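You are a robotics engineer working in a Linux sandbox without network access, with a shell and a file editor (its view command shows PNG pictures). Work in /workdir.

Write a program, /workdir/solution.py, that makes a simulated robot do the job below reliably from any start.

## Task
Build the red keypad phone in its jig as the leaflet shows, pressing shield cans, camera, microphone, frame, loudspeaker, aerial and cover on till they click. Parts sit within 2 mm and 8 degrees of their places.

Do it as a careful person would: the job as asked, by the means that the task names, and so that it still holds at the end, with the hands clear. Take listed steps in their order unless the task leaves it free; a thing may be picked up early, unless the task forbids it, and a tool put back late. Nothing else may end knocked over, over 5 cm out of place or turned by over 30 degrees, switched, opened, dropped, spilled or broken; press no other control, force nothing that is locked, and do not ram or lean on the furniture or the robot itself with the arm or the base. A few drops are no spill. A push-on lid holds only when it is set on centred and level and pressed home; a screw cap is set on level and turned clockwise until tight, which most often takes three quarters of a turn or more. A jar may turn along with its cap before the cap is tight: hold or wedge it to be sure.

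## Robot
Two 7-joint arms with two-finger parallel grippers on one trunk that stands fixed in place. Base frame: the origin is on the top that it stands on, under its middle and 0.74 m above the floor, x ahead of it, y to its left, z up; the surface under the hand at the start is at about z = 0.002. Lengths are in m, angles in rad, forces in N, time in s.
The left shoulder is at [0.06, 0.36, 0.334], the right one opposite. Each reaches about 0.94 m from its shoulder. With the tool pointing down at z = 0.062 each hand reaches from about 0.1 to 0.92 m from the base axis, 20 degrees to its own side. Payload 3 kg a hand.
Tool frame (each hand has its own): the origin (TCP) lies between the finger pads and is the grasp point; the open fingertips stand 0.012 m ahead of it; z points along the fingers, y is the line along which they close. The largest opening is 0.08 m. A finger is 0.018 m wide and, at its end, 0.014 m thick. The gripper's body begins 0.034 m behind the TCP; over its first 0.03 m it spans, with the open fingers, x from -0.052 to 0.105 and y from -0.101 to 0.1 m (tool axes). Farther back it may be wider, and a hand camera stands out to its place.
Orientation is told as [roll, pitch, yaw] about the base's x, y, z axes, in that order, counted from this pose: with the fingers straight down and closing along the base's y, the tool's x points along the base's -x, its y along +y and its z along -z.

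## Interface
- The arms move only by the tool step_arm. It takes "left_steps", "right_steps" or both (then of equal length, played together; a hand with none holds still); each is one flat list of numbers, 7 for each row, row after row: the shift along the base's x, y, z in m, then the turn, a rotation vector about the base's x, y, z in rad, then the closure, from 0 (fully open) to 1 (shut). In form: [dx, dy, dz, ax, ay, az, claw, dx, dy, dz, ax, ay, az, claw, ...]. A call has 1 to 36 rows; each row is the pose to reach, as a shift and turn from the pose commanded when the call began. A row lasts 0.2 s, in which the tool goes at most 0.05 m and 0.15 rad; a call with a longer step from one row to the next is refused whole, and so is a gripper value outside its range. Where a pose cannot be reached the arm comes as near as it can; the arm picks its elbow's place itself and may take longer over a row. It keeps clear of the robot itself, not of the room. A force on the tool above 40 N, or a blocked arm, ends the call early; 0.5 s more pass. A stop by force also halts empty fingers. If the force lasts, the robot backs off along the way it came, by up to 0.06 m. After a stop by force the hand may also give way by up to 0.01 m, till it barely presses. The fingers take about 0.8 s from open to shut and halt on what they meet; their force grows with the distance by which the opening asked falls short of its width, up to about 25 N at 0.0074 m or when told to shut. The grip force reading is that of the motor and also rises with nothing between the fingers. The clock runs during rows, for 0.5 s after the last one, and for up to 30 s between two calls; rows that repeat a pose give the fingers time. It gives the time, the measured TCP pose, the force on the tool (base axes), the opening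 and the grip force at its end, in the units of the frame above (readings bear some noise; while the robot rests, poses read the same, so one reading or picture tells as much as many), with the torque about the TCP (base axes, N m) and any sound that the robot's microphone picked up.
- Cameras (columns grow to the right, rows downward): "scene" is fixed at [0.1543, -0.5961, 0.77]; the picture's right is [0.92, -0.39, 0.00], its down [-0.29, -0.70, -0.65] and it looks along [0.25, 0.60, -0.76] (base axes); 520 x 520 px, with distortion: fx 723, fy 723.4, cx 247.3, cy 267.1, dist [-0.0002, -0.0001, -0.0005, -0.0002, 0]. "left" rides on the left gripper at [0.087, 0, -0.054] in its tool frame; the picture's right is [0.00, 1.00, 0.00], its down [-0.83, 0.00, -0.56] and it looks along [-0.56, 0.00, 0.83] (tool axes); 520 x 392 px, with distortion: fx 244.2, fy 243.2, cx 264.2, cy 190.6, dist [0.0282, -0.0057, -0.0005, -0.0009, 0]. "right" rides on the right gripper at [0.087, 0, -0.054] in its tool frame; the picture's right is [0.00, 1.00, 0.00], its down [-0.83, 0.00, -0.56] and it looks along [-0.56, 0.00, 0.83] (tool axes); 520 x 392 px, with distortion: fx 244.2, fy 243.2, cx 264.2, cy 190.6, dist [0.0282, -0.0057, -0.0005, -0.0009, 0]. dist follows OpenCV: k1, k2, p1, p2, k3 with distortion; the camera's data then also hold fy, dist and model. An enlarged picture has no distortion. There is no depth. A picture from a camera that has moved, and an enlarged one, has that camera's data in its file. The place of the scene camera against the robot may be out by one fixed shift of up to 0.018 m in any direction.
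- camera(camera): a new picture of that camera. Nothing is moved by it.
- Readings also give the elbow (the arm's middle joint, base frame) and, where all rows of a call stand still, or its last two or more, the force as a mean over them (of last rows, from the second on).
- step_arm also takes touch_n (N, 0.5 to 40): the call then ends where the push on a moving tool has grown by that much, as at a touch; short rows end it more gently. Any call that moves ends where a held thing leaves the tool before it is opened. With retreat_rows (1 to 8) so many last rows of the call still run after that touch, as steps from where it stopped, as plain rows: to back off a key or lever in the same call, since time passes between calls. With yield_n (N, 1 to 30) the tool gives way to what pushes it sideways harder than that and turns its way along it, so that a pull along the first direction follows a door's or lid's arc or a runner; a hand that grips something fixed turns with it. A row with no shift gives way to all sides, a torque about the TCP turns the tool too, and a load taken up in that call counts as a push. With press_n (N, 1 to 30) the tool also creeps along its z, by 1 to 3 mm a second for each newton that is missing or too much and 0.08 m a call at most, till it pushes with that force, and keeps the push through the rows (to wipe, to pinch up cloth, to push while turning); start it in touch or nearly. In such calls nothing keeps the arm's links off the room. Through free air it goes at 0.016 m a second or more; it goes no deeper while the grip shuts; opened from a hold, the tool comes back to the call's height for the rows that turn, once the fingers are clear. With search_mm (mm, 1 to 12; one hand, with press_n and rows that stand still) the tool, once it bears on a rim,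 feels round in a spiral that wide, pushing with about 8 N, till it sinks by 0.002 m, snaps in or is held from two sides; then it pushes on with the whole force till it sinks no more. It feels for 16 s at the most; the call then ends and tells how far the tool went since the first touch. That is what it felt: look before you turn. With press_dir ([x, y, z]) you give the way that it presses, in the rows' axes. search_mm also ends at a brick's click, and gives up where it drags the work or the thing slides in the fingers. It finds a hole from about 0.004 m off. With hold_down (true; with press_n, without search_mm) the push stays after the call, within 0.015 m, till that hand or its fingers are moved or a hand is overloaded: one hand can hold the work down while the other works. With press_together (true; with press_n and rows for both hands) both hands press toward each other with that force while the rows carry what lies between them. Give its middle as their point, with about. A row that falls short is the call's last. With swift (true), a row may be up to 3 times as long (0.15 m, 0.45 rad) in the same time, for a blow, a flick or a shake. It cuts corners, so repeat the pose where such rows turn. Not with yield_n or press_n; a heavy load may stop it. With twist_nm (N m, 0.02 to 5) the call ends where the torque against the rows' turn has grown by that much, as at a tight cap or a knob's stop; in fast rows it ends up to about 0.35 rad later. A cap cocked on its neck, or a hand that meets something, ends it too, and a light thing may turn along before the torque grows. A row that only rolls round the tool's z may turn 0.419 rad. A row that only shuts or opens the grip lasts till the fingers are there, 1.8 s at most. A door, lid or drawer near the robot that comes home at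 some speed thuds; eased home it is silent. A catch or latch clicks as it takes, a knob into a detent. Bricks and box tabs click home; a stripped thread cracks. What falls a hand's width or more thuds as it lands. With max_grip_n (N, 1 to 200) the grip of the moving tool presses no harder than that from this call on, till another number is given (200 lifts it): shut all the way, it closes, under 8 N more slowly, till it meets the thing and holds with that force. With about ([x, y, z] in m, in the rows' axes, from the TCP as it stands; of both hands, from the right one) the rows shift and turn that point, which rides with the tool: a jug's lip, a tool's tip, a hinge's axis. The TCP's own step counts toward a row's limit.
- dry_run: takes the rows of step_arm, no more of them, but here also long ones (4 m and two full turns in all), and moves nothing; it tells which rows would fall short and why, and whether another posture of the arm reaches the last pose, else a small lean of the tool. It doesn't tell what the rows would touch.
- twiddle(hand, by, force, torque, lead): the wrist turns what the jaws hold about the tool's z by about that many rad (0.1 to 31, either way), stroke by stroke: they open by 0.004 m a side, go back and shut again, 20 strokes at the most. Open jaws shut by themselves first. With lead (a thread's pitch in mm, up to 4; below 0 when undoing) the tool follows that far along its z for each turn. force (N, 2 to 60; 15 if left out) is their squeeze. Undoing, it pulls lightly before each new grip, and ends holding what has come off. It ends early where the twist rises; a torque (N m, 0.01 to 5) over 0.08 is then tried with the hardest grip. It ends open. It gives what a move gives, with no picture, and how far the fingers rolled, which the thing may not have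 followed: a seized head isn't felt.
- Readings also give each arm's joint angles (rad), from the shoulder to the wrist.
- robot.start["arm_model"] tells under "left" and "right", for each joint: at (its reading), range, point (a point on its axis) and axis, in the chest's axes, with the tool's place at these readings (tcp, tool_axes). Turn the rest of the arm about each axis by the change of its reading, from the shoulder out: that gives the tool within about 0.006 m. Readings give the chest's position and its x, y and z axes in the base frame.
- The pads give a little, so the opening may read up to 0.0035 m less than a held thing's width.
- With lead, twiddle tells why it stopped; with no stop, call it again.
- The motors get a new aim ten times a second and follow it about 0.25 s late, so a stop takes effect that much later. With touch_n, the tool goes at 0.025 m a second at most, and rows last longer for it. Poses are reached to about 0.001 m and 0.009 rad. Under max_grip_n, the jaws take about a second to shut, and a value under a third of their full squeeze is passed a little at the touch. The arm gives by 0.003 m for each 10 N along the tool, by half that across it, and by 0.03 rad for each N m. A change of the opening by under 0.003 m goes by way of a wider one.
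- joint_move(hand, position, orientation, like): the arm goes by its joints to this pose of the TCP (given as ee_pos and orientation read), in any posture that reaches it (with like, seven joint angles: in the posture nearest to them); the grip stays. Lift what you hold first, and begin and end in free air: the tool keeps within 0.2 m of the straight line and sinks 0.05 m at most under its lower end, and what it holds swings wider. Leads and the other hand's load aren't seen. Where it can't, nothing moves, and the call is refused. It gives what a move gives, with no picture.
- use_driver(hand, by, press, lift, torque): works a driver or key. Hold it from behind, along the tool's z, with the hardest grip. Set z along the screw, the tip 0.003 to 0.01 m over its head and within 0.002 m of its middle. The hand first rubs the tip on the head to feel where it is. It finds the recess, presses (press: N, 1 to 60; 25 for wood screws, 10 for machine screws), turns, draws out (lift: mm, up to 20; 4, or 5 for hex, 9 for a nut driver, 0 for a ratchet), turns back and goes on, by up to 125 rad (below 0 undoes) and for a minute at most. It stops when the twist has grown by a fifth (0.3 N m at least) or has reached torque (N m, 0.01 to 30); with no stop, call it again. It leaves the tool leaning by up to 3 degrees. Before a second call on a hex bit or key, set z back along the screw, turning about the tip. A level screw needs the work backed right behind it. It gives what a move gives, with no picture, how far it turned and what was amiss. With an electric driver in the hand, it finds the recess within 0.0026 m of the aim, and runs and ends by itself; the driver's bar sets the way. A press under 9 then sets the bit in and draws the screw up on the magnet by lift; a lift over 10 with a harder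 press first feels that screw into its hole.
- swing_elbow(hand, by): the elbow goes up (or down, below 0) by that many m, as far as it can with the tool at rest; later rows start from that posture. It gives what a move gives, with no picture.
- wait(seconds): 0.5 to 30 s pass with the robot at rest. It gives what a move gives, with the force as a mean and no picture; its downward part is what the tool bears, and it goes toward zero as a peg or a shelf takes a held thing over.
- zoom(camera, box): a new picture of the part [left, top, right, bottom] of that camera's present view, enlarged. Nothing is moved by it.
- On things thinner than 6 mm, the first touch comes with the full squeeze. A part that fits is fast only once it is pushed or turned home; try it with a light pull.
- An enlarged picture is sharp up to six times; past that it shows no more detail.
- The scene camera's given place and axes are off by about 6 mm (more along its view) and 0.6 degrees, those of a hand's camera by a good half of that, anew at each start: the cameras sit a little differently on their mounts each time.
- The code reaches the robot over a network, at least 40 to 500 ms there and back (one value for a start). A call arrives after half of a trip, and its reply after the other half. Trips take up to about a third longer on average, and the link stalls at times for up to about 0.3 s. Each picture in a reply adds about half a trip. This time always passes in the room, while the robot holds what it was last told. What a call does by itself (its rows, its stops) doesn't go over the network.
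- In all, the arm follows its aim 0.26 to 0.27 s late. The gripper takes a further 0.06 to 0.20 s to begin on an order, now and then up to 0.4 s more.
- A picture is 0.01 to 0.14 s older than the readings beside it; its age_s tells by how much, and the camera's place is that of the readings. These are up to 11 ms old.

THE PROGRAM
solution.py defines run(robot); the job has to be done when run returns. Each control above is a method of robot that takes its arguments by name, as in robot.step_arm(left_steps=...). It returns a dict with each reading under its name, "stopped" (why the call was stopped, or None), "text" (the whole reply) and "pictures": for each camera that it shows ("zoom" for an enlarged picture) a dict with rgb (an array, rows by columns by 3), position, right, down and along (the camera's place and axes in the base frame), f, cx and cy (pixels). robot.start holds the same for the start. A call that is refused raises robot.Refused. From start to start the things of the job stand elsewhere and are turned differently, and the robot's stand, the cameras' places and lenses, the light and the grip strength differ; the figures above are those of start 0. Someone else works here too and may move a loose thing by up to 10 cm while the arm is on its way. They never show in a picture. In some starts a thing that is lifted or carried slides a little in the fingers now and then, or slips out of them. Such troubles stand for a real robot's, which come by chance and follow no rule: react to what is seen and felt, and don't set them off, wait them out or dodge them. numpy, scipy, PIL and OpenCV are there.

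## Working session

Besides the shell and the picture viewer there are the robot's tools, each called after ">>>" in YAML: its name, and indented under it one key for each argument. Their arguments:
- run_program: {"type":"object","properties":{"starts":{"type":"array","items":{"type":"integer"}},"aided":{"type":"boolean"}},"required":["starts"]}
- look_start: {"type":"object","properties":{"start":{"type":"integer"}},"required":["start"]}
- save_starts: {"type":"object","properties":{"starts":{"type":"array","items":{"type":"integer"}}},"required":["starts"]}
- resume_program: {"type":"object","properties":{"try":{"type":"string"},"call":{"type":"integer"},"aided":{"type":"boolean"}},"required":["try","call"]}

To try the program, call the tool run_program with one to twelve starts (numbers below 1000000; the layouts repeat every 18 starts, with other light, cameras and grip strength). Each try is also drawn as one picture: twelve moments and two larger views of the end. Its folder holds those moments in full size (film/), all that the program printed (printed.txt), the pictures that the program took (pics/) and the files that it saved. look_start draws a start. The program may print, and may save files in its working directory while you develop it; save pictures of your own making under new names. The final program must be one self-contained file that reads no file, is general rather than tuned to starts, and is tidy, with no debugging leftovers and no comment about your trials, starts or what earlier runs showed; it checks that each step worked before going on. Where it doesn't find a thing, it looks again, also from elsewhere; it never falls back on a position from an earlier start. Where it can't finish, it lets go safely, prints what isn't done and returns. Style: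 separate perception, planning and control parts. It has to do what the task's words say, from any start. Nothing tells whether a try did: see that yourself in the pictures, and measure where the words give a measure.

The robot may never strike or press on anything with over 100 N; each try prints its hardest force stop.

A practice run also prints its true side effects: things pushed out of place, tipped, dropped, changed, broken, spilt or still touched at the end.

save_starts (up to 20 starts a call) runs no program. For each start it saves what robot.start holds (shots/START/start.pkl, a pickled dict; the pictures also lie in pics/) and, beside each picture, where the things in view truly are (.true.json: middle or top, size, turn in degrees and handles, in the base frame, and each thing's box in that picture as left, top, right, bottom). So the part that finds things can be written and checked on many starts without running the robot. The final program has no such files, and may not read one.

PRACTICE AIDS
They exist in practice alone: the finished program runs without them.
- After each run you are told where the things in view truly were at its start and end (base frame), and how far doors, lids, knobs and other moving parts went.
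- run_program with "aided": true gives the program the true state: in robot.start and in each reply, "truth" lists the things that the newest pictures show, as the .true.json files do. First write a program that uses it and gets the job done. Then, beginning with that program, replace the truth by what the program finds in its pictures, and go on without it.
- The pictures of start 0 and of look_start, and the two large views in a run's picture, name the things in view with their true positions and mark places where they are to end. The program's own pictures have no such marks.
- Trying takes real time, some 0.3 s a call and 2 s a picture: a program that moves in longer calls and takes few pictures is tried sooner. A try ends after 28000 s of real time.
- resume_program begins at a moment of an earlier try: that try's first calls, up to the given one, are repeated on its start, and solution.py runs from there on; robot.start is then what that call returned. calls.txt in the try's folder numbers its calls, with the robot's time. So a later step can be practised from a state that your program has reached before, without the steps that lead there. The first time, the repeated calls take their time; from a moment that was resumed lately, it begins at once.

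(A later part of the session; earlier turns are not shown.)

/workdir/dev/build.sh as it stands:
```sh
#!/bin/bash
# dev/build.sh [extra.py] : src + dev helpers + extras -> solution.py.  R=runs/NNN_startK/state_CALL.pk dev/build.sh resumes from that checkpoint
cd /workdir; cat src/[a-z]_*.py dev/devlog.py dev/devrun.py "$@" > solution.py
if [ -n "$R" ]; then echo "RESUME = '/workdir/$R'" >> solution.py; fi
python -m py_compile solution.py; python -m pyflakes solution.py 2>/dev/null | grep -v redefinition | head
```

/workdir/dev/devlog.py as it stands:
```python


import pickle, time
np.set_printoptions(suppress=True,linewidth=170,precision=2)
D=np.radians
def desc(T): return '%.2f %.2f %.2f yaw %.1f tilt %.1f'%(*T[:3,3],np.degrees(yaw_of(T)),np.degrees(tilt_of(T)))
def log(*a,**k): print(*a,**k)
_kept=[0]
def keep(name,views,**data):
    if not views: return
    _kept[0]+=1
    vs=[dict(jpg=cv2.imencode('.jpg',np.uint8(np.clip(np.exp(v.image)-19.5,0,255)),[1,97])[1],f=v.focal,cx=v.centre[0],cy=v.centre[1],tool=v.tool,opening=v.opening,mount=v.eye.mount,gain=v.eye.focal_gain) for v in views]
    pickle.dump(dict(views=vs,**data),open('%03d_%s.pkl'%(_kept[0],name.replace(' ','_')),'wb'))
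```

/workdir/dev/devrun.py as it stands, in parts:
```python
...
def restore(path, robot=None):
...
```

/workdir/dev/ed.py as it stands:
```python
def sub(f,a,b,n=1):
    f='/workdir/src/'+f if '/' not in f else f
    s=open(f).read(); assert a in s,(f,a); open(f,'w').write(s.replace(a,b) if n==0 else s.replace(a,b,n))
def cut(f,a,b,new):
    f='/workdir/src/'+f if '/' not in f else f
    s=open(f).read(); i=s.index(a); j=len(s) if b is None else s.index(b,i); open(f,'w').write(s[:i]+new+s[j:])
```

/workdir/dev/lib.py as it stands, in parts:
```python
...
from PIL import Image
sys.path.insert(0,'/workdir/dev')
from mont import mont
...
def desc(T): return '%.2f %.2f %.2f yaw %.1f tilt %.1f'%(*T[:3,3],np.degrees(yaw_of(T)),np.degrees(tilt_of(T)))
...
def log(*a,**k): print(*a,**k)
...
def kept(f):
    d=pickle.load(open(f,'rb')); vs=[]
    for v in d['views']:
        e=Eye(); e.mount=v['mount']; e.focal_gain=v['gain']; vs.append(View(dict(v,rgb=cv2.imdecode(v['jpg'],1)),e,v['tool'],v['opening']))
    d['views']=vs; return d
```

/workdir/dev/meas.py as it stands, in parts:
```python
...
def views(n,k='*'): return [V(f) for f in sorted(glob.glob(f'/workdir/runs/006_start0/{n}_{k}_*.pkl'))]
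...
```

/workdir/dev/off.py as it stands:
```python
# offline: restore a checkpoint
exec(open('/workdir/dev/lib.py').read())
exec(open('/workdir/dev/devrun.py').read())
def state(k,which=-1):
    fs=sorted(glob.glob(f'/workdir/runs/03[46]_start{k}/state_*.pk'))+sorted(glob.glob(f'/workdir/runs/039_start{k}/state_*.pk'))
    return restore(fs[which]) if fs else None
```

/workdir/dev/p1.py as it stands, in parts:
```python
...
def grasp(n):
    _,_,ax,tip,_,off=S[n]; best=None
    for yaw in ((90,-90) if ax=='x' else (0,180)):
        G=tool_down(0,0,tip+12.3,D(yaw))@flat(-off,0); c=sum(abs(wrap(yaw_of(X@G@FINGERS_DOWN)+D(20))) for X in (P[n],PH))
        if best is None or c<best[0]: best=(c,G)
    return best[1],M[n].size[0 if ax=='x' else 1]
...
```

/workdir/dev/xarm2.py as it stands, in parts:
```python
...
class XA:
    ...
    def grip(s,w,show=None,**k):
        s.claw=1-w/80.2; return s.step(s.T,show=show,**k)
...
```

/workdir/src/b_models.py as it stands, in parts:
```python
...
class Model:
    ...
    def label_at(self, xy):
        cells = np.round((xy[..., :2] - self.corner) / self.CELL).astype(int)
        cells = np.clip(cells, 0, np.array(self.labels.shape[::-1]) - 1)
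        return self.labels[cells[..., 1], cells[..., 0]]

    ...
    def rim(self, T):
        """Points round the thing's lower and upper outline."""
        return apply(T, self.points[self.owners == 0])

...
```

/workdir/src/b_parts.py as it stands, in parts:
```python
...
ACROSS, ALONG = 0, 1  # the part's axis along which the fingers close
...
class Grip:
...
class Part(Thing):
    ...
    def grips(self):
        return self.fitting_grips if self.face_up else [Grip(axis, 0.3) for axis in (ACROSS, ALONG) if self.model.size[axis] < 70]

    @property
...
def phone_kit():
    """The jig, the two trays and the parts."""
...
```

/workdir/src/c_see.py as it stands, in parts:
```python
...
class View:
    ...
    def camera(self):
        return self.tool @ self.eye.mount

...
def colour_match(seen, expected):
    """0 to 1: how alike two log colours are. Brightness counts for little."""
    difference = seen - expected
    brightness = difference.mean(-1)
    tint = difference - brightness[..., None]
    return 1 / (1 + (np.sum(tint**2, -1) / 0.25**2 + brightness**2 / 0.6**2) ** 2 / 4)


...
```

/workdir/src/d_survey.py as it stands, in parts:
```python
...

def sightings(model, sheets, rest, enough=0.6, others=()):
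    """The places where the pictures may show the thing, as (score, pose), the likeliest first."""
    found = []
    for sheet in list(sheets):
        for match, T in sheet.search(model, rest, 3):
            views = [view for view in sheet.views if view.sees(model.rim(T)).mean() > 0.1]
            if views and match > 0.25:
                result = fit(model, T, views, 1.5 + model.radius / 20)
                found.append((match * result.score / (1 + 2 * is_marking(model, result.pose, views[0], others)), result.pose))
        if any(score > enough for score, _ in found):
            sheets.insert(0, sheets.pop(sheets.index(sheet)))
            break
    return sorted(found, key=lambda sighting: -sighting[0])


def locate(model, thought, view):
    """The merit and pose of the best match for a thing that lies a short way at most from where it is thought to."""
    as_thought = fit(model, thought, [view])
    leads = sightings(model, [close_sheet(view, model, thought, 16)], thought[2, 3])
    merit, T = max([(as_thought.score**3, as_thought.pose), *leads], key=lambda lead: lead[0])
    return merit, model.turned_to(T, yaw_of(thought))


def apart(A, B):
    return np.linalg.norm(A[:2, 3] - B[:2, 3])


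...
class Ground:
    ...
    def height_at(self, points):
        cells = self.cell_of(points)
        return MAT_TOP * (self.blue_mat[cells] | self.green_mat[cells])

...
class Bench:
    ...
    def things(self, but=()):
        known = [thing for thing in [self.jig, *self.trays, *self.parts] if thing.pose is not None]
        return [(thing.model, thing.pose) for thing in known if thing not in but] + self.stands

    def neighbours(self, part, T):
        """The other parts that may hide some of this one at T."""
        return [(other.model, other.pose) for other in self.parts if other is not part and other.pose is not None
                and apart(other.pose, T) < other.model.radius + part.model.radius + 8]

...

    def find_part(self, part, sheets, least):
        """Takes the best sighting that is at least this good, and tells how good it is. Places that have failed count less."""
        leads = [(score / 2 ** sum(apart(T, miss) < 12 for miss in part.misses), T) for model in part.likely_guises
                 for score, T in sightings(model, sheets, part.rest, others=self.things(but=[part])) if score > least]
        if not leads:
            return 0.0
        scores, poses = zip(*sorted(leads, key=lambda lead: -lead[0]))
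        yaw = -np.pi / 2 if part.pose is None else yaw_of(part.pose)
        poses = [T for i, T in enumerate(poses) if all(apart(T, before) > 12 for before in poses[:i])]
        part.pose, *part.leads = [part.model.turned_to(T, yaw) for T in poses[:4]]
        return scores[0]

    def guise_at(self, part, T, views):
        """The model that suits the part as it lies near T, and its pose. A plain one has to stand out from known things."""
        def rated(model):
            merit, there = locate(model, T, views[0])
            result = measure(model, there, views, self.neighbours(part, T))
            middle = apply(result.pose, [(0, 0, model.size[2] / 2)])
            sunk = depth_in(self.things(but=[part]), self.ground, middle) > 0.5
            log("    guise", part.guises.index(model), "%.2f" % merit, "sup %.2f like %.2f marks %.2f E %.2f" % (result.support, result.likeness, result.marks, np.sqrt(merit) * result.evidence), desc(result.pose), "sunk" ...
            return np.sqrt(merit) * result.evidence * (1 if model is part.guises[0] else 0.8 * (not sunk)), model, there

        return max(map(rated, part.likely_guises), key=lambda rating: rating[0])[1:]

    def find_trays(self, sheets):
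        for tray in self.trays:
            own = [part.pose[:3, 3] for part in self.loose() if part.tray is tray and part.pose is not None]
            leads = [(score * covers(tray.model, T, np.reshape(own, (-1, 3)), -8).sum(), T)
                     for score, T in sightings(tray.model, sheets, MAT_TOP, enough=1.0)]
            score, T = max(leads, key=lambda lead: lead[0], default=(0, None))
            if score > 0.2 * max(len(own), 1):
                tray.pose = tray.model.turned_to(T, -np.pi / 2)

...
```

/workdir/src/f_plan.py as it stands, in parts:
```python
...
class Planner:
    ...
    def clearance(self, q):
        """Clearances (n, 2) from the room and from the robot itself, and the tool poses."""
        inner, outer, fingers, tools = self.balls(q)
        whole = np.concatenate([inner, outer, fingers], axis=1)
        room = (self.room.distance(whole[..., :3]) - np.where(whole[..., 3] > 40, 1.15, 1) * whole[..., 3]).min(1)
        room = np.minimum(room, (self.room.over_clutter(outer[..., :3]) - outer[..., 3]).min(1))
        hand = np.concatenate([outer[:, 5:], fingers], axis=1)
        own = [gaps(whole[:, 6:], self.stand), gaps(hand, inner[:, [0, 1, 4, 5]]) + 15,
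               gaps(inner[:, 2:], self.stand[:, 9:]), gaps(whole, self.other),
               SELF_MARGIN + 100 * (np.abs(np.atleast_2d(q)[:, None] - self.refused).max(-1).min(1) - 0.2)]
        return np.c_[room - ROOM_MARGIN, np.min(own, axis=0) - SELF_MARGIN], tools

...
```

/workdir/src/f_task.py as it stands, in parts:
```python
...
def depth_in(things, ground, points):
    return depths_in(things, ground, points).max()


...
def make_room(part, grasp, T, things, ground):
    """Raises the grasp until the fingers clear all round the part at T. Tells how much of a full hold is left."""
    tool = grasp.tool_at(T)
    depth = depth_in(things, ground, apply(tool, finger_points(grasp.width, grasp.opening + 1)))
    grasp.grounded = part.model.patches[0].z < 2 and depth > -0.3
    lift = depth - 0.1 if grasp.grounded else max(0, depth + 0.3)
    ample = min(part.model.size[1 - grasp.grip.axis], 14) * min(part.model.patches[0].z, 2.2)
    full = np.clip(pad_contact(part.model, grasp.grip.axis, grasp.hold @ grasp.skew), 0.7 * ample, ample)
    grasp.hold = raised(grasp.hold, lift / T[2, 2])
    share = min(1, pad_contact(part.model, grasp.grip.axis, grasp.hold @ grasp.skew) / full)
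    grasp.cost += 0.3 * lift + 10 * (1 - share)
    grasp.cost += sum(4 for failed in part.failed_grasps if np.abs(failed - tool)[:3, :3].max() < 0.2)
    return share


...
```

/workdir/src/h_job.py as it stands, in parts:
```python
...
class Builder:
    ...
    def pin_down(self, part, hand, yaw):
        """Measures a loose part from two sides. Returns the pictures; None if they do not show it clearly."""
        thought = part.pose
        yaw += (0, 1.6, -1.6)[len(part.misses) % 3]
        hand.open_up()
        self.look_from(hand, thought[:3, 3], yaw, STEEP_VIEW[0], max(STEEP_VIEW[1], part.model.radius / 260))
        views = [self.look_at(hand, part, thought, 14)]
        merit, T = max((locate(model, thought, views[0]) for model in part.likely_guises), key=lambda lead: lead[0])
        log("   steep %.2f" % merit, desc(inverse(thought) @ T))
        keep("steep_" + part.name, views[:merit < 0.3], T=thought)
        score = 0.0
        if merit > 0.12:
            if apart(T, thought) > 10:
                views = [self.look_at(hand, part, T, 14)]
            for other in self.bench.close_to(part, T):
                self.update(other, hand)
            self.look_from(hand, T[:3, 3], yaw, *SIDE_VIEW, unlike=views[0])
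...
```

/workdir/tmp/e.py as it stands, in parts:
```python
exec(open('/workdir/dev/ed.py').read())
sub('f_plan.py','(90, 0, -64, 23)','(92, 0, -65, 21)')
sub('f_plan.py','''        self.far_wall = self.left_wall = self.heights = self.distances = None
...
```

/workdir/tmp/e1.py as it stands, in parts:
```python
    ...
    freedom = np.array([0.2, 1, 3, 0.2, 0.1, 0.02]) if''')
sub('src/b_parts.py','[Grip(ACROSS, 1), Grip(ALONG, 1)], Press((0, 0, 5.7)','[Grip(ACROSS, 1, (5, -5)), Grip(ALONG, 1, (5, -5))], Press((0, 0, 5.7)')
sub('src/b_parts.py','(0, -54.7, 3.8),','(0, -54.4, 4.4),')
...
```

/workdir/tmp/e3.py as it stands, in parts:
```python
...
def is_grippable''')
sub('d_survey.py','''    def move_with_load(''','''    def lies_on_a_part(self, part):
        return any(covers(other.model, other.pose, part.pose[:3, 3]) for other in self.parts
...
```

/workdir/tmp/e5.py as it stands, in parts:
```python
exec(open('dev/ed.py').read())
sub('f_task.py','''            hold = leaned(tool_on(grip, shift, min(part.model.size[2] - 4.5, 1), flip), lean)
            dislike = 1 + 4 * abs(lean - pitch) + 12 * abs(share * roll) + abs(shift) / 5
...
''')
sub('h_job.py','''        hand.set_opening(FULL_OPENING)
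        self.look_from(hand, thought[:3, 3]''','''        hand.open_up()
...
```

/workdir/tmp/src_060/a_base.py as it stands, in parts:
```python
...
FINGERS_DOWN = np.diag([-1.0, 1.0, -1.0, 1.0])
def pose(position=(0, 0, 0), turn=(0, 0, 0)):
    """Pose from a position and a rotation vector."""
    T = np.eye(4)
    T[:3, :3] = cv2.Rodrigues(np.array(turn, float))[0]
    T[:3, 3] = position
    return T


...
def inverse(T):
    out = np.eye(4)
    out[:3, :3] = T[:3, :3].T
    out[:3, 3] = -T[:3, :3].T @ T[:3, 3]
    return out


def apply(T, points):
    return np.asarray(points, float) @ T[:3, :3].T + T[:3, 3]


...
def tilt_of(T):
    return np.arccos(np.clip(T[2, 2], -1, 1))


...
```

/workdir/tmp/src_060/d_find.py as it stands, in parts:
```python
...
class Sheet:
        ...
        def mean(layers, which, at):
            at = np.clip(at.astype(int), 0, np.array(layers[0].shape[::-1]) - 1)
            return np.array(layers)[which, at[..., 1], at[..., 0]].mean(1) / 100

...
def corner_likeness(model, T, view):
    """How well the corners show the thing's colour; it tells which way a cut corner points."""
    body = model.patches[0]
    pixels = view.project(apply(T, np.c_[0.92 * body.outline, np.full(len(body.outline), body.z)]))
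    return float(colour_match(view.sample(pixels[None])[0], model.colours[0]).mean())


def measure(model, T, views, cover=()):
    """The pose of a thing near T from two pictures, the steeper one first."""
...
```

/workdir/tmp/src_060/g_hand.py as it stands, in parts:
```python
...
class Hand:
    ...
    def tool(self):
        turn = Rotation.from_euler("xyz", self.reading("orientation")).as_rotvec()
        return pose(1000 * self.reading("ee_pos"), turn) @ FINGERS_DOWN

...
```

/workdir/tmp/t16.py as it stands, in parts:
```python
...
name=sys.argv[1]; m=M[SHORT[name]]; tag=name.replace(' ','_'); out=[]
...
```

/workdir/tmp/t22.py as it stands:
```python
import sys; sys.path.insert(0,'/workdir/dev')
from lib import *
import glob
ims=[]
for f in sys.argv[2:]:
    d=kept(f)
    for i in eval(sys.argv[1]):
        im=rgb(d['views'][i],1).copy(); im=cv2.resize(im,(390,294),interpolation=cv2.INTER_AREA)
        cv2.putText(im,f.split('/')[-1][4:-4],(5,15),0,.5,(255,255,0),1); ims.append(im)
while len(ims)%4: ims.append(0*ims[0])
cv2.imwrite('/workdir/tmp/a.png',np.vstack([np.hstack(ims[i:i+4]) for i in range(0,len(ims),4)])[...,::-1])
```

View /workdir/runs/062_start11/film.png

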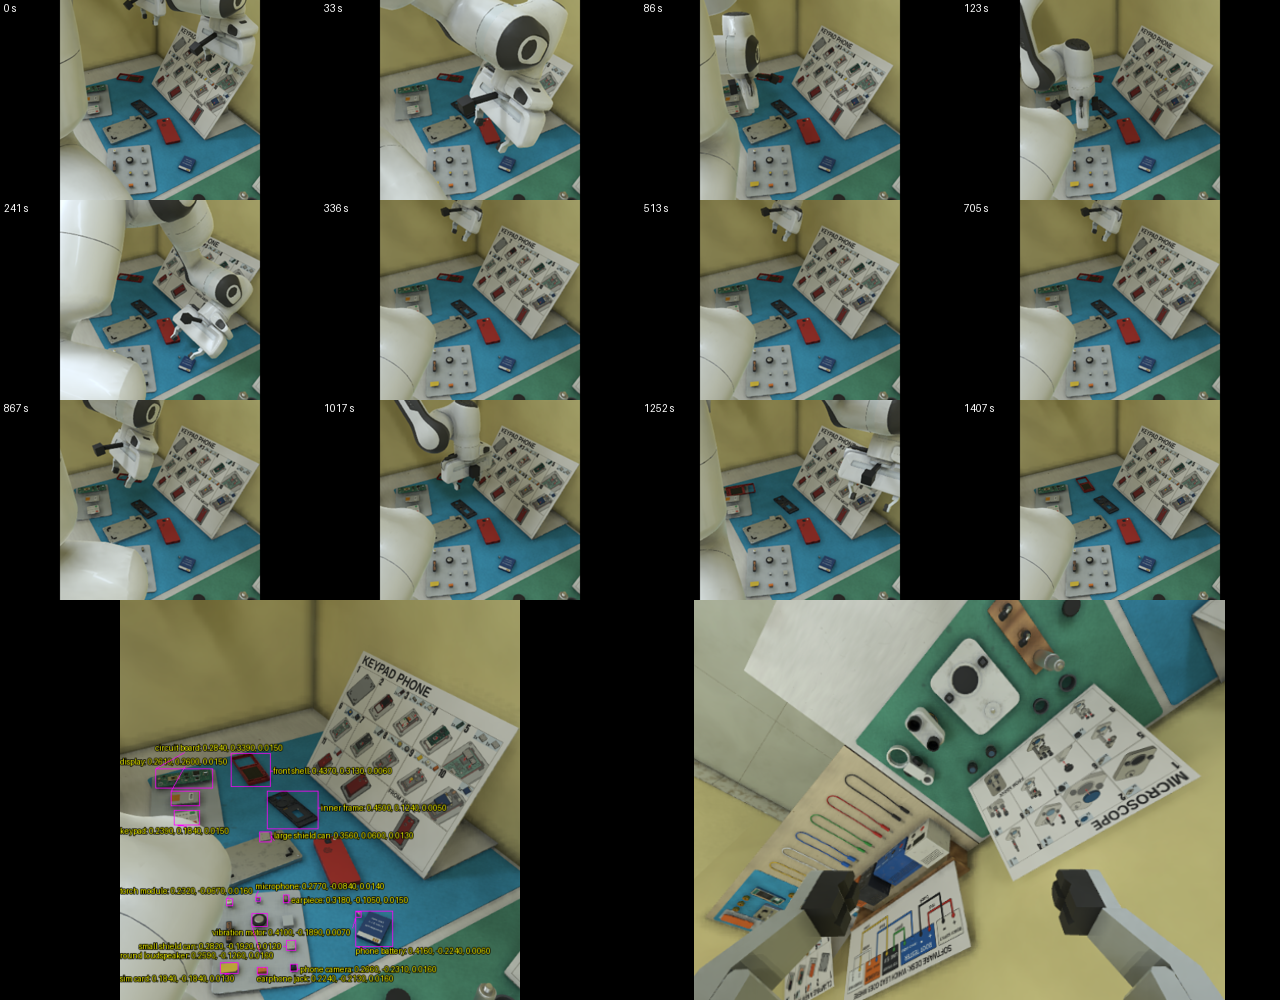

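```bash
cd /workdir && python - <<'EOF'
exec(open('dev/ed.py').read())
sub('f_plan.py','''        room = np.minimum(room, (self.room.over_clutter''','''        room -= 40 * np.maximum(np.arccos(np.clip(-tools[:, 2, 2], -1, 1)) - 0.6, 0)
        room = np.minimum(room, (self.room.over_clutter''')
sub('f_plan.py','''        """Clearances (n, 2) from the room and from the robot itself, and the tool poses."""''','''        """Clearances (n, 2) from the room and from the robot itself, and the tool poses. A tilted hand needs more room."""''')
sub('b_parts.py','''        return self.fitting_grips if self.face_up else [Grip(axis, 0.3) for axis in (ACROSS, ALONG) if self.model.size[axis] < 70]
''','''        if self.face_up:
            return self.fitting_grips
        return [Grip(axis, 0.3) for axis in (ACROSS, ALONG) if 6 < self.model.size[axis] < 70]
''')
sub('d_survey.py','''def sightings(''','''def blends_in(model, T, others):
    """Whether a larger thing has the colours that this one would show at T."""
    for other, place in others:
        labels = other.label_at(apply(inverse(place) @ T, model.face_points))
        alike = colour_match(model.colours[model.face_owners], other.colours[labels]) * other.known[labels]
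        if other.radius > model.radius and alike.mean() > 0.5:
            return True
    return False


def sightings(''')
cut('d_survey.py','    def find_part(','        if not leads:','''    def credence(self, part, model, T):
        """How far to trust a sighting of the part in this guise. Its other sides are plain, and easily mistaken."""
        if model is part.guises[0]:
            return 1.0
        return 0.0 if blends_in(model, T, self.things(but=[part])) else 0.8

    def find_part(self, part, sheets, least):
        """Takes the best sighting that is at least this good, and tells how good it is. Places that have failed count less."""
        leads = [(score * self.credence(part, model, T), T) for model in part.likely_guises
                 for score, T in sightings(model, sheets, part.rest, others=self.things(but=[part]))]
        leads = [(score / 2 ** sum(apart(T, miss) < 12 for miss in part.misses), T) for score, T in leads if score > least]
''')
cut('d_survey.py','    def guise_at(','    def find_trays','''    def lead_at(self, part, T, view):
        """The merit and pose of the best match near T, in any guise that the part may have."""
        leads = [(model, *locate(model, T, view)) for model in part.likely_guises]
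        return max(((merit * self.credence(part, model, there), there) for model, merit, there in leads), key=lambda lead: lead[0])

    def guise_at(self, part, T, views):
        """The model that suits the part as it lies near T, and its pose."""
        def rated(model):
            merit, there = locate(model, T, views[0])
            result = measure(model, there, views, self.neighbours(part, T))
            rating = np.sqrt(merit) * result.evidence * corner_likeness(model, result.pose, views[0])
            sunk = depth_in(self.things(but=[part]), self.ground, apply(result.pose, [(0, 0, model.size[2] / 2)])) > 0.5
            if model is not part.guises[0] and (sunk or tilt_of(result.pose) > 0.6 or result.score < 0.55):
                rating = 0.0
            log("    guise", part.guises.index(model), "%.2f" % merit, "sup %.2f like %.2f marks %.2f corner %.2f E %.2f cred %.1f" % (result.support, result.likeness, result.marks, corner_likeness(model, result.pose, views[0]), rating, self.credence(part, model, result.pose)), desc(result.pose), "sunk" * bool(sunk))
            return rating * self.credence(part, model, result.pose), model, there

        return max(map(rated, part.likely_guises), key=lambda rating: rating[0])[1:]

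''')
sub('h_job.py','''        merit, T = max((locate(model, thought, views[0]) for model in part.likely_guises), key=lambda lead: lead[0])
''','''        merit, T = self.bench.lead_at(part, thought, views[0])
''')
EOF
dev/build.sh; cat > tmp/t25.py <<'EOF'
# margin of the top guise
import sys; sys.path.insert(0,'/workdir/dev')
from lib import *
import collections
P={p.name.replace(' ','_'):p for p in phone_kit()[2]}
R=collections.defaultdict(list)
for f in sys.argv[1:]:
    d=kept(f); name=f.split('/')[-1][4:-4].split('_',1)[1]; p=P[name]; T=d['T']; E=[]
    for g in p.guises:
        merit,L=locate(g,T,d['views'][0]); r=measure(g,L,d['views'][:2]); E.append(np.sqrt(merit)*r.evidence*corner_likeness(g,r.pose,d['views'][0])*(g is p.guises[0] or (r.score>0.55 and tilt_of(r.pose)<0.6)))
    R[name].append(E[0]/(max(E[1:])+1e-3))
    if R[name][-1]<1.1 or 'back' in f.split('/')[-1][:9]: print(f,np.round(E,2),d.get('truth') and d['truth']['tilt'],flush=True)
for k,v in R.items(): print('%-18s'%k,np.round(sorted(v)[:8],2))
EOF
(OMP_NUM_THREADS=1 python tmp/t25.py runs/06[12]_*/???_back_* > tmp/o1.txt &  OMP_NUM_THREADS=1 python tmp/t25.py runs/0{59,60}_*/*found_{SIM,back,torch,front}* > tmp/o2.txt; wait); cat tmp/o1.txt tmp/o2.txt
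```

```text
runs/061_start0/006_back_earphone_jack.pkl [1.13 0.73 0.33 0.17] 0
runs/061_start0/031_back_inner_frame.pkl [0.11 0.4 ] 180
runs/061_start0/035_back_front_shell.pkl [0.29 1.02] 180
runs/061_start5/006_back_microphone.pkl [1. 0. 0.] 0
runs/061_start5/010_back_earpiece.pkl [0.03 0.57 0.  ] 180
runs/061_start5/017_back_aerial.pkl [0.04 0.61 0.09] None
runs/061_start5/021_back_battery.pkl [0.19 0.55] 180
runs/061_start9/006_back_vibration_motor.pkl [0.04 0.55] 180
runs/061_start9/010_back_camera.pkl [0.08 0.6  0.21] 180
runs/061_start9/014_back_torch.pkl [0.05 0.   0.   0.  ] 180
runs/061_start9/024_back_display.pkl [0.01 0.83] 180
runs/061_start9/028_back_back_cover.pkl [0.09 0.37] None
runs/062_start0/006_back_microphone.pkl [0.04 0.   0.36] 90
runs/062_start0/015_back_small_shield_can.pkl [1.26 0.71] 0
runs/062_start11/029_back_inner_frame.pkl [0.15 0.54] 180
runs/062_start11/042_back_front_shell.pkl [0.22 0.7 ] 180
runs/062_start13/006_back_camera.pkl [0.09 0.   0.62] 90
runs/062_start13/017_back_aerial.pkl [0. 0. 0.] 90
runs/062_start13/031_back_battery.pkl [0.11 0.37] 180
runs/062_start17/006_back_earpiece.pkl [0. 0. 0.] 180
runs/062_start17/020_back_large_shield_can.pkl [0.16 0.46] 180
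runs/062_start17/029_back_display.pkl [0.01 0.86] 180
runs/062_start5/006_back_earphone_jack.pkl [0.59 0.52 0.   0.3 ] 0
runs/062_start5/013_back_SIM_card.pkl [0.64 0.41] 0
runs/062_start5/024_back_circuit_board.pkl [0.04 0.54] 180
runs/062_start9/006_back_loudspeaker.pkl [0.8  0.37] 0
runs/062_start9/014_back_torch.pkl [0.55 0.41 0.   0.  ] 0
earphone_jack      [1.13 1.54]
inner_frame        [0.28 0.28]
front_shell        [0.28 0.32]
microphone         [  0.1  995.46]
earpiece           [0.05 1.12]
aerial             [0.07 0.24]
battery            [0.29 0.34]
vibration_motor    [0.08]
camera             [0.13 0.15]
torch              [ 1.34 51.9 ]
display            [0.01 0.01]
back_cover         [0.23]
small_shield_can   [1.76]
large_shield_can   [0.35]
SIM_card           [1.53]
circuit_board      [0.07]
loudspeaker        [2.18]
runs/060_start42/082_found_back_cover.pkl [0.58 0.61] None
runs/060_start38/067_found_torch.pkl [0.5  0.47 0.   0.26] None
SIM_card           [1.28 1.33 1.4  1.4  1.41 1.43 1.44 1.44]
back_cover         [0.95 1.36 1.43 1.45 1.46 1.52 1.56 1.56]
torch              [1.06 1.13 1.13 1.14 1.35 1.44 1.68 1.75]
front_shell        [1.1  1.12 1.13 1.17 1.2  1.28 1.28 1.32]
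```

```bash
cd /workdir
cat dev/x2.py; R=runs/060_start37/state_0339.pk dev/build.sh dev/x2.py
```

```text
def run(robot):
    b = restore(RESUME, robot); p = b.bench.loose()[0]
    for _ in range(9):
        p.tries += 1
        b.attempt(b.install, p)
        if p.fitted: break
    log(truth_of(p))
    b.finish()
```

>>> resume_program:
  try: "060_start37"
  call: 339
  aided: true

```text
start 37: the program ran to its end; ended at 519 s after 130 calls; force stops 0; side effects: none; picture: runs/063_start37/film.png
truly, at the start (base frame, m): front shell middle [0.519, 0.313, 0.006], turned 101.0 degrees; keypad middle [0.148, 0.08, 0.015], turned -116.0 degrees; display middle [0.188, 0.15, 0.014], turned -123.0 degrees; earpiece middle [0.356, -0.1, 0.015], turned -89.0 degrees; circuit board middle [0.228, 0.222, 0.015], turned -117.0 degrees; vibration motor middle [0.311, -0.193, 0.015], turned -89.0 degrees; earphone jack middle [0.311, -0.237, 0.016], turned -89.0 degrees; torch module middle [0.262, -0.099, 0.016], turned -89.0 degrees; sim card middle [0.261, -0.226, 0.016], turned -87.0 degrees; phone battery middle [0.144, -0.097, 0.004], turned 80.0 degrees; large shield can middle [0.246, -0.237, 0.01], turned 130.0 degrees; small shield can middle [0.357, -0.194, 0.012], turned -89.0 degrees; phone camera middle [0.357, -0.236, 0.016], turned -89.0 degrees; inner frame middle [0.453, 0.111, 0.005], turned 149.0 degrees; round loudspeaker middle [0.31, -0.143, 0.016], turned -89.0 degrees; aerial middle [0.262, -0.161, 0.015], turned -89.0 degrees
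truly, at the end (base frame, m): front shell middle [0.315, 0.02, 0.016], turned -90.0 degrees; circuit board middle [0.315, 0.021, 0.019], turned -90.0 degrees; vibration motor middle [0.311, -0.193, 0.015], turned -89.0 degrees; earphone jack middle [0.311, -0.237, 0.016], turned -89.0 degrees; torch module middle [0.262, -0.099, 0.016], turned -89.0 degrees; sim card middle [0.261, -0.226, 0.016], turned -87.0 degrees; phone battery middle [0.144, -0.097, 0.004], turned 80.0 degrees; large shield can middle [0.246, -0.237, 0.01], turned 130.0 degrees; small shield can middle [0.344, 0.007, 0.02], turned 90.0 degrees; phone camera middle [0.357, -0.236, 0.016], turned -89.0 degrees; microphone middle [0.31, -0.097, 0.014], turned -89.0 degrees; inner frame middle [0.453, 0.111, 0.005], turned 149.0 degrees; round loudspeaker middle [0.31, -0.143, 0.016], turned -89.0 degrees; aerial middle [0.262, -0.161, 0.015], turned -89.0 degrees; back cover middle [0.453, -0.052, 0.008], turned 14.0 degrees; pillar middle [0.395, -0.445, 0.086], turned -90.0 degrees
55.99 2.80 yaw -93.9 tilt 0.5 
    guise 1 0.95 sup 0.92 like 0.98 marks 0.35 corner 0.98 E 0.73 cred 0.8 358.32 -55.98 2.60 yaw -93.9 tilt 0.5 
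   found guise 1 358.32 -55.98 2.60 yaw -93.9 tilt 0.5 sup 0.92 like 0.98 | true [358 -56   3] yaw -94.0 tilt 180
  plan small shield can 358.17 -55.50 2.00 yaw -93.8 tilt 0.0 aside ('left', 1, 'cost 20.2 open 18 turn 0', '-1.79 0.00 15.04 yaw 180.0 tilt 22.0')
   before grip [0.27 0.01 0.05] sup 0.81 F -0.5
   held [0.17 0.28 0.41] [-0.19  0.04 -0.25] sup 0.85 w 12.70
    low None floor 40
    low None floor 40
   held [-0.15 -0.22 -0.35] [-0.15 -0.32  0.62] sup 0.78 w 12.60
   release at [ 7.25 -0.46 69.97] F 0.4
 -- try small shield can true [360 129   3] yaw 86.0 tilt 0 call 413 real 468
  plan small shield can 360.00 125.00 2.00 yaw -93.8 tilt 0.0 aside ('left', 1, 'cost 16.7 open 18 turn 0', '0.07 0.00 15.37 yaw 0.0 tilt 29.0')
   steep 0.84 -3.77 0.10 0.00 yaw -0.1 tilt 0.0
    guise 0 0.86 sup 0.92 like 1.00 marks 0.95 corner 1.00 E 1.24 cred 1.0 360.27 128.84 2.30 yaw -93.9 tilt 0.3 
    guise 1 0.80 sup 0.90 like 0.98 marks 0.35 corner 1.00 E 0.67 cred 0.8 360.26 128.91 2.19 yaw -93.7 tilt 1.0 
   found guise 0 360.27 128.84 2.30 yaw -93.9 tilt 0.3 sup 0.92 like 1.00 | true [360 129   3] yaw 86.0 tilt 0
  plan small shield can 360.16 128.60 2.00 yaw -93.9 tilt 0.0 direct ('left', 0, 'cost 3.9 open 20 turn 0', '0.00 0.00 12.70 yaw 90.0 tilt 0.0')
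   before grip [-0.32 -0.11  0.04] sup 0.94 F 0.6
   held [0.54 0.04 0.01] [ 0.13  0.11 -0.04] sup 0.90 w 14.50
    low 1 floor 38
   held [ 0.01  0.04 -0.04] [-0.08 -0.19 -0.09] sup 0.93 w 14.50
   release at [ 0.   -0.    0.55] F 0.0
   host circuit board -0.97 0.34 15.00 yaw -0.0 tilt 0.0
   host front shell -0.62 0.46 10.00 yaw -0.1 tilt 0.0 sup 0.79 vis 0.25
   RESULT small shield can [0.07 0.24 1.16] [0.46 0.14 0.57] misfit 0.29 1.23 sup 0.94 like 1.00 marks 1.00 | true [344   7  21] yaw 90.0 tilt 0
    press z 22.20 F -0.2
      heard snap at call 459 step_arm
    press z 21.30 F -0.6
   host circuit board -0.81 0.10 15.00 yaw 0.0 tilt 0.0
   host front shell -0.50 0.46 10.00 yaw 0.0 tilt 0.0 sup 0.80 vis 0.40
   RESULT small shield can [ 0.1   0.21 -0.27] [-0.18 -0.43  0.27] misfit 0.25 -0.20 sup 0.92 like 1.00 marks 0.98 | true [344   7  20] yaw 90.0 tilt 0
true [344   7  20] yaw 90.0 tilt 0
Not fitted: large shield can, microphone, camera, inner frame, aerial, vibration motor, loudspeaker, SIM card, torch, earphone jack, battery, back cover
clock 518.8
```

```bash
cd /workdir; rm -rf tmp/src_063; cp -r src tmp/src_063; dev/build.sh; grep -n "^RESUME" solution.py; cat dev/build.sh dev/sum.sh; df -h /workdir | tail -1; grep -n -B12 -A12 "passed its limit" runs/060_start38/printed.txt | cut -c1-190 | head -50
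```

```text
2949:RESUME = None
#!/bin/bash
# dev/build.sh [extra.py] : src + dev helpers + extras -> solution.py.  R=runs/NNN_startK/state_CALL.pk dev/build.sh resumes from that checkpoint
cd /workdir; cat src/[a-z]_*.py dev/devlog.py dev/devrun.py "$@" > solution.py
if [ -n "$R" ]; then echo "RESUME = '/workdir/$R'" >> solution.py; fi
python -m py_compile solution.py; python -m pyflakes solution.py 2>/dev/null | grep -v redefinition | head
#!/bin/bash
# dev/sum.sh NNN : one summary per try
for d in /workdir/runs/$1_start*; do f=$d/printed.txt
echo "$(basename $d): snaps $(grep -o 'heard.*' $f | grep -o snap | wc -l) pops $(grep 'heard' $f | grep -c pop) tries $(grep -c ' -- try' $f) refused $(grep -c '^refused' $f) highcarry $(grep -c 'low None' $f) | $(tail -2 $f | tr '\n' ' ' | cut -c1-90)"
awk '/^== /{p=$0; sub(/ clock.*/,"",p)} /^(the |stopped|there|no hand|joint_move|step_arm|Traceback)/{print "      ",p,":",substr($0,1,110)} /heard/&&!/heard snap at/{print "      ",p,":",$0} /^  (haul|rake|slide|push|tip)/{print "      ",p,":",$0}' $f | uniq -c | head -${2:-12}
done
/dev/vda        252G  8.3G   73G  11% /
1-calibrated right 11 ('315.06 120.06 2.00 yaw -90.3 tilt 0.0', 'sup 0.81') [ 0.43  2.13 -3.63] [ 2.41 -6.26  0.69] 1.0004 [0.16 0.17 0.18]
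2-calibrated left 11 ('315.04 120.10 2.00 yaw -90.2 tilt 0.0', 'sup 0.80') [0.73 0.03 3.37] [ 7.55 -4.21 -3.  ] 1.0029 [0.23 0.11 0.22]
3-== front shell clock 126.1
4- -- try front shell true [450 524   4] yaw 90.0 tilt 0 call 116 real 151
5-  plan front shell 449.49 522.26 2.00 yaw 89.8 tilt 0.0 direct ('left', 0, 'cost 1.9 open 59 turn 0', '0.00 0.00 13.80 yaw -90.0 tilt 0.0')
6-   steep 0.55 1.93 0.64 -0.00 yaw 0.1 tilt 0.0
7-   found 449.50 524.05 0.26 yaw 89.8 tilt 0.3 sup 0.78 like 0.96
8-  plan front shell 449.63 524.16 0.00 yaw 89.7 tilt 0.0 direct ('left', 0, 'cost 2.4 open 59 turn 0', '0.00 0.00 14.60 yaw -90.0 tilt 0.0')
9:      stopped stopped (left hand): the force on the tool passed its limit at 40 N (the readings are from after the stop); the commanded pose is now the measured one at call 129 joint_move
10:stopped (left hand): the force on the tool passed its limit at 40 N (the readings are from after the stop); the commanded pose is now the measured one
11-== front shell clock 172.1
12- -- try front shell true [450 524   4] yaw 90.0 tilt 0 call 131 real 174
13-  plan front shell 449.63 524.16 0.00 yaw 89.7 tilt 0.0 direct ('left', 0, 'cost 2.6 open 59 turn 0', '0.00 0.00 14.60 yaw 90.0 tilt 0.0')
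14-   steep 0.55 -0.05 -0.11 0.00 yaw 0.2 tilt 0.0
15-   found 449.67 524.15 0.34 yaw 89.9 tilt 0.3 sup 0.76 like 0.95
16-  plan front shell 449.41 524.19 -0.00 yaw 89.9 tilt 0.0 direct ('left', 0, 'cost 2.6 open 59 turn 0', '0.00 0.00 14.60 yaw 90.0 tilt 0.0')
17-   before grip [-0.13 -0.06  0.2 ] sup 0.83 F 0.1
18-   held [-0.22  0.05  0.02] [-0.1  -0.2   0.03] sup 0.78 w 53.20
19-    low None floor 38
20-    low 1 floor 38
21-   held [-0.03 -0.11  0.17] [ 0.06  0.09 -0.03] sup 0.79 w 53.20
22-   release at [0. 0. 0.] F 0.8
```

```bash
cd /workdir && sed -n 117,145p runs/060_start38/calls.txt | tr '\n' ';'; cat > tmp/t30.py <<'EOF'
exec(open('dev/off.py').read())
b=restore('runs/060_start38/state_0131.pk')
for h in b.arms.hands: print(desc(h.tool@FINGERS_DOWN), h.joints, h.opening)
print(b.room.far_wall,b.room.left_wall, [desc(T@FINGERS_DOWN) for T in b.bench.parts[0].failed_grasps])
g=b.bench.ground
print([ (y,float(g.height_at(np.array([450.,y,0])))) for y in range(470,560,10)])
EOF
python tmp/t30.py; python tmp/t22.py "[0,1]" runs/060_start38/00[34]_found_front*
```

```text
117 150.6 s joint_move;118 151.7 s wait;119 151.8 s zoom;120 153.5 s joint_move;121 155.7 s joint_move;122 156.9 s wait;123 157.0 s zoom;124 161.1 s joint_move;125 164.9 s joint_move;126 165.9 s step_arm;127 167.0 s joint_move;128 167.8 s joint_move;129 169.1 s joint_move;130 170.4 s step_arm;131 172.1 s step_arm;132 173.5 s step_arm;133 175.8 s joint_move;134 178.9 s joint_move;135 180.1 s wait;136 180.2 s zoom;137 181.9 s joint_move;138 182.9 s joint_move;139 184.0 s wait;140 184.1 s zoom;141 185.6 s joint_move;142 186.7 s step_arm;143 187.7 s joint_move;144 188.6 s joint_move;145 189.5 s joint_move;449.20 524.50 55.90 yaw -0.3 tilt 0.2 [-0.37  0.27 -0.02  2.63  0.04  0.24 -0.43] 63.2
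219.90 -637.10 430.20 yaw -59.9 tilt 0.1 [-1.03 -0.77 -0.02  2.5  -0.01  1.41  0.01] 79.9
740.2624678449754 642.9009075195031 ['449.63 524.16 14.60 yaw -0.3 tilt 0.0']
[(470, 2.0), (480, 2.0), (490, 2.0), (500, 0.0), (510, 0.0), (520, 0.0), (530, 0.0), (540, 0.0), (550, 0.0)]
```

View /workdir/tmp/a.png

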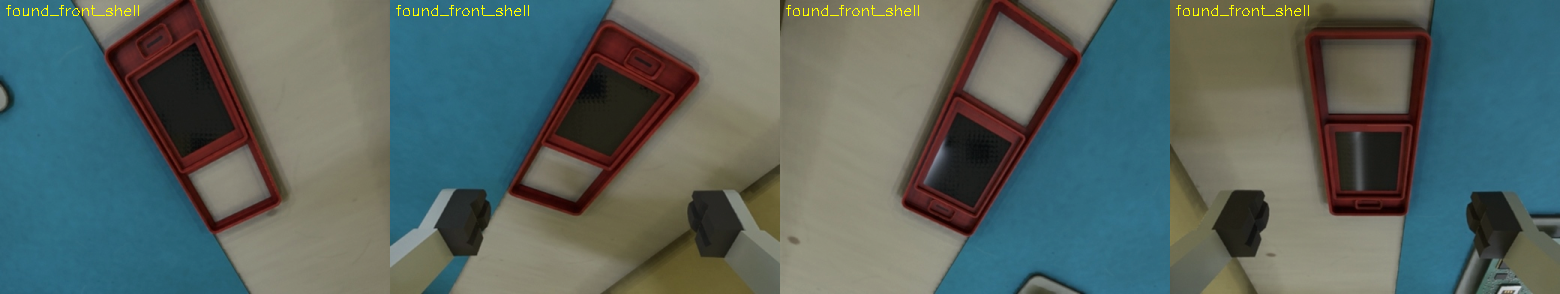

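```bash
cd /workdir && python - <<'EOF'
exec(open('dev/ed.py').read())
sub('f_task.py','''    grasp.grounded = part.model.patches[0].z < 2 and depth > -0.3
    lift = depth - 0.1 if grasp.grounded else max(0, depth + 0.3)
    ample = min(part.model.size[1 - grasp.grip.axis], 14) * min(part.model.patches[0].z, 2.2)
''','''    thickness = part.model.patches[0].z
    grasp.grounded = thickness < 2 and depth > -0.3
    lift = depth - 0.1 if grasp.grounded else max(0, depth + (0.3 if thickness < 4.6 else 0.9))
    ample = min(part.model.size[1 - grasp.grip.axis], 14) * min(thickness, 2.2)
''')
EOF
dev/build.sh
```

```text
(no output)
```

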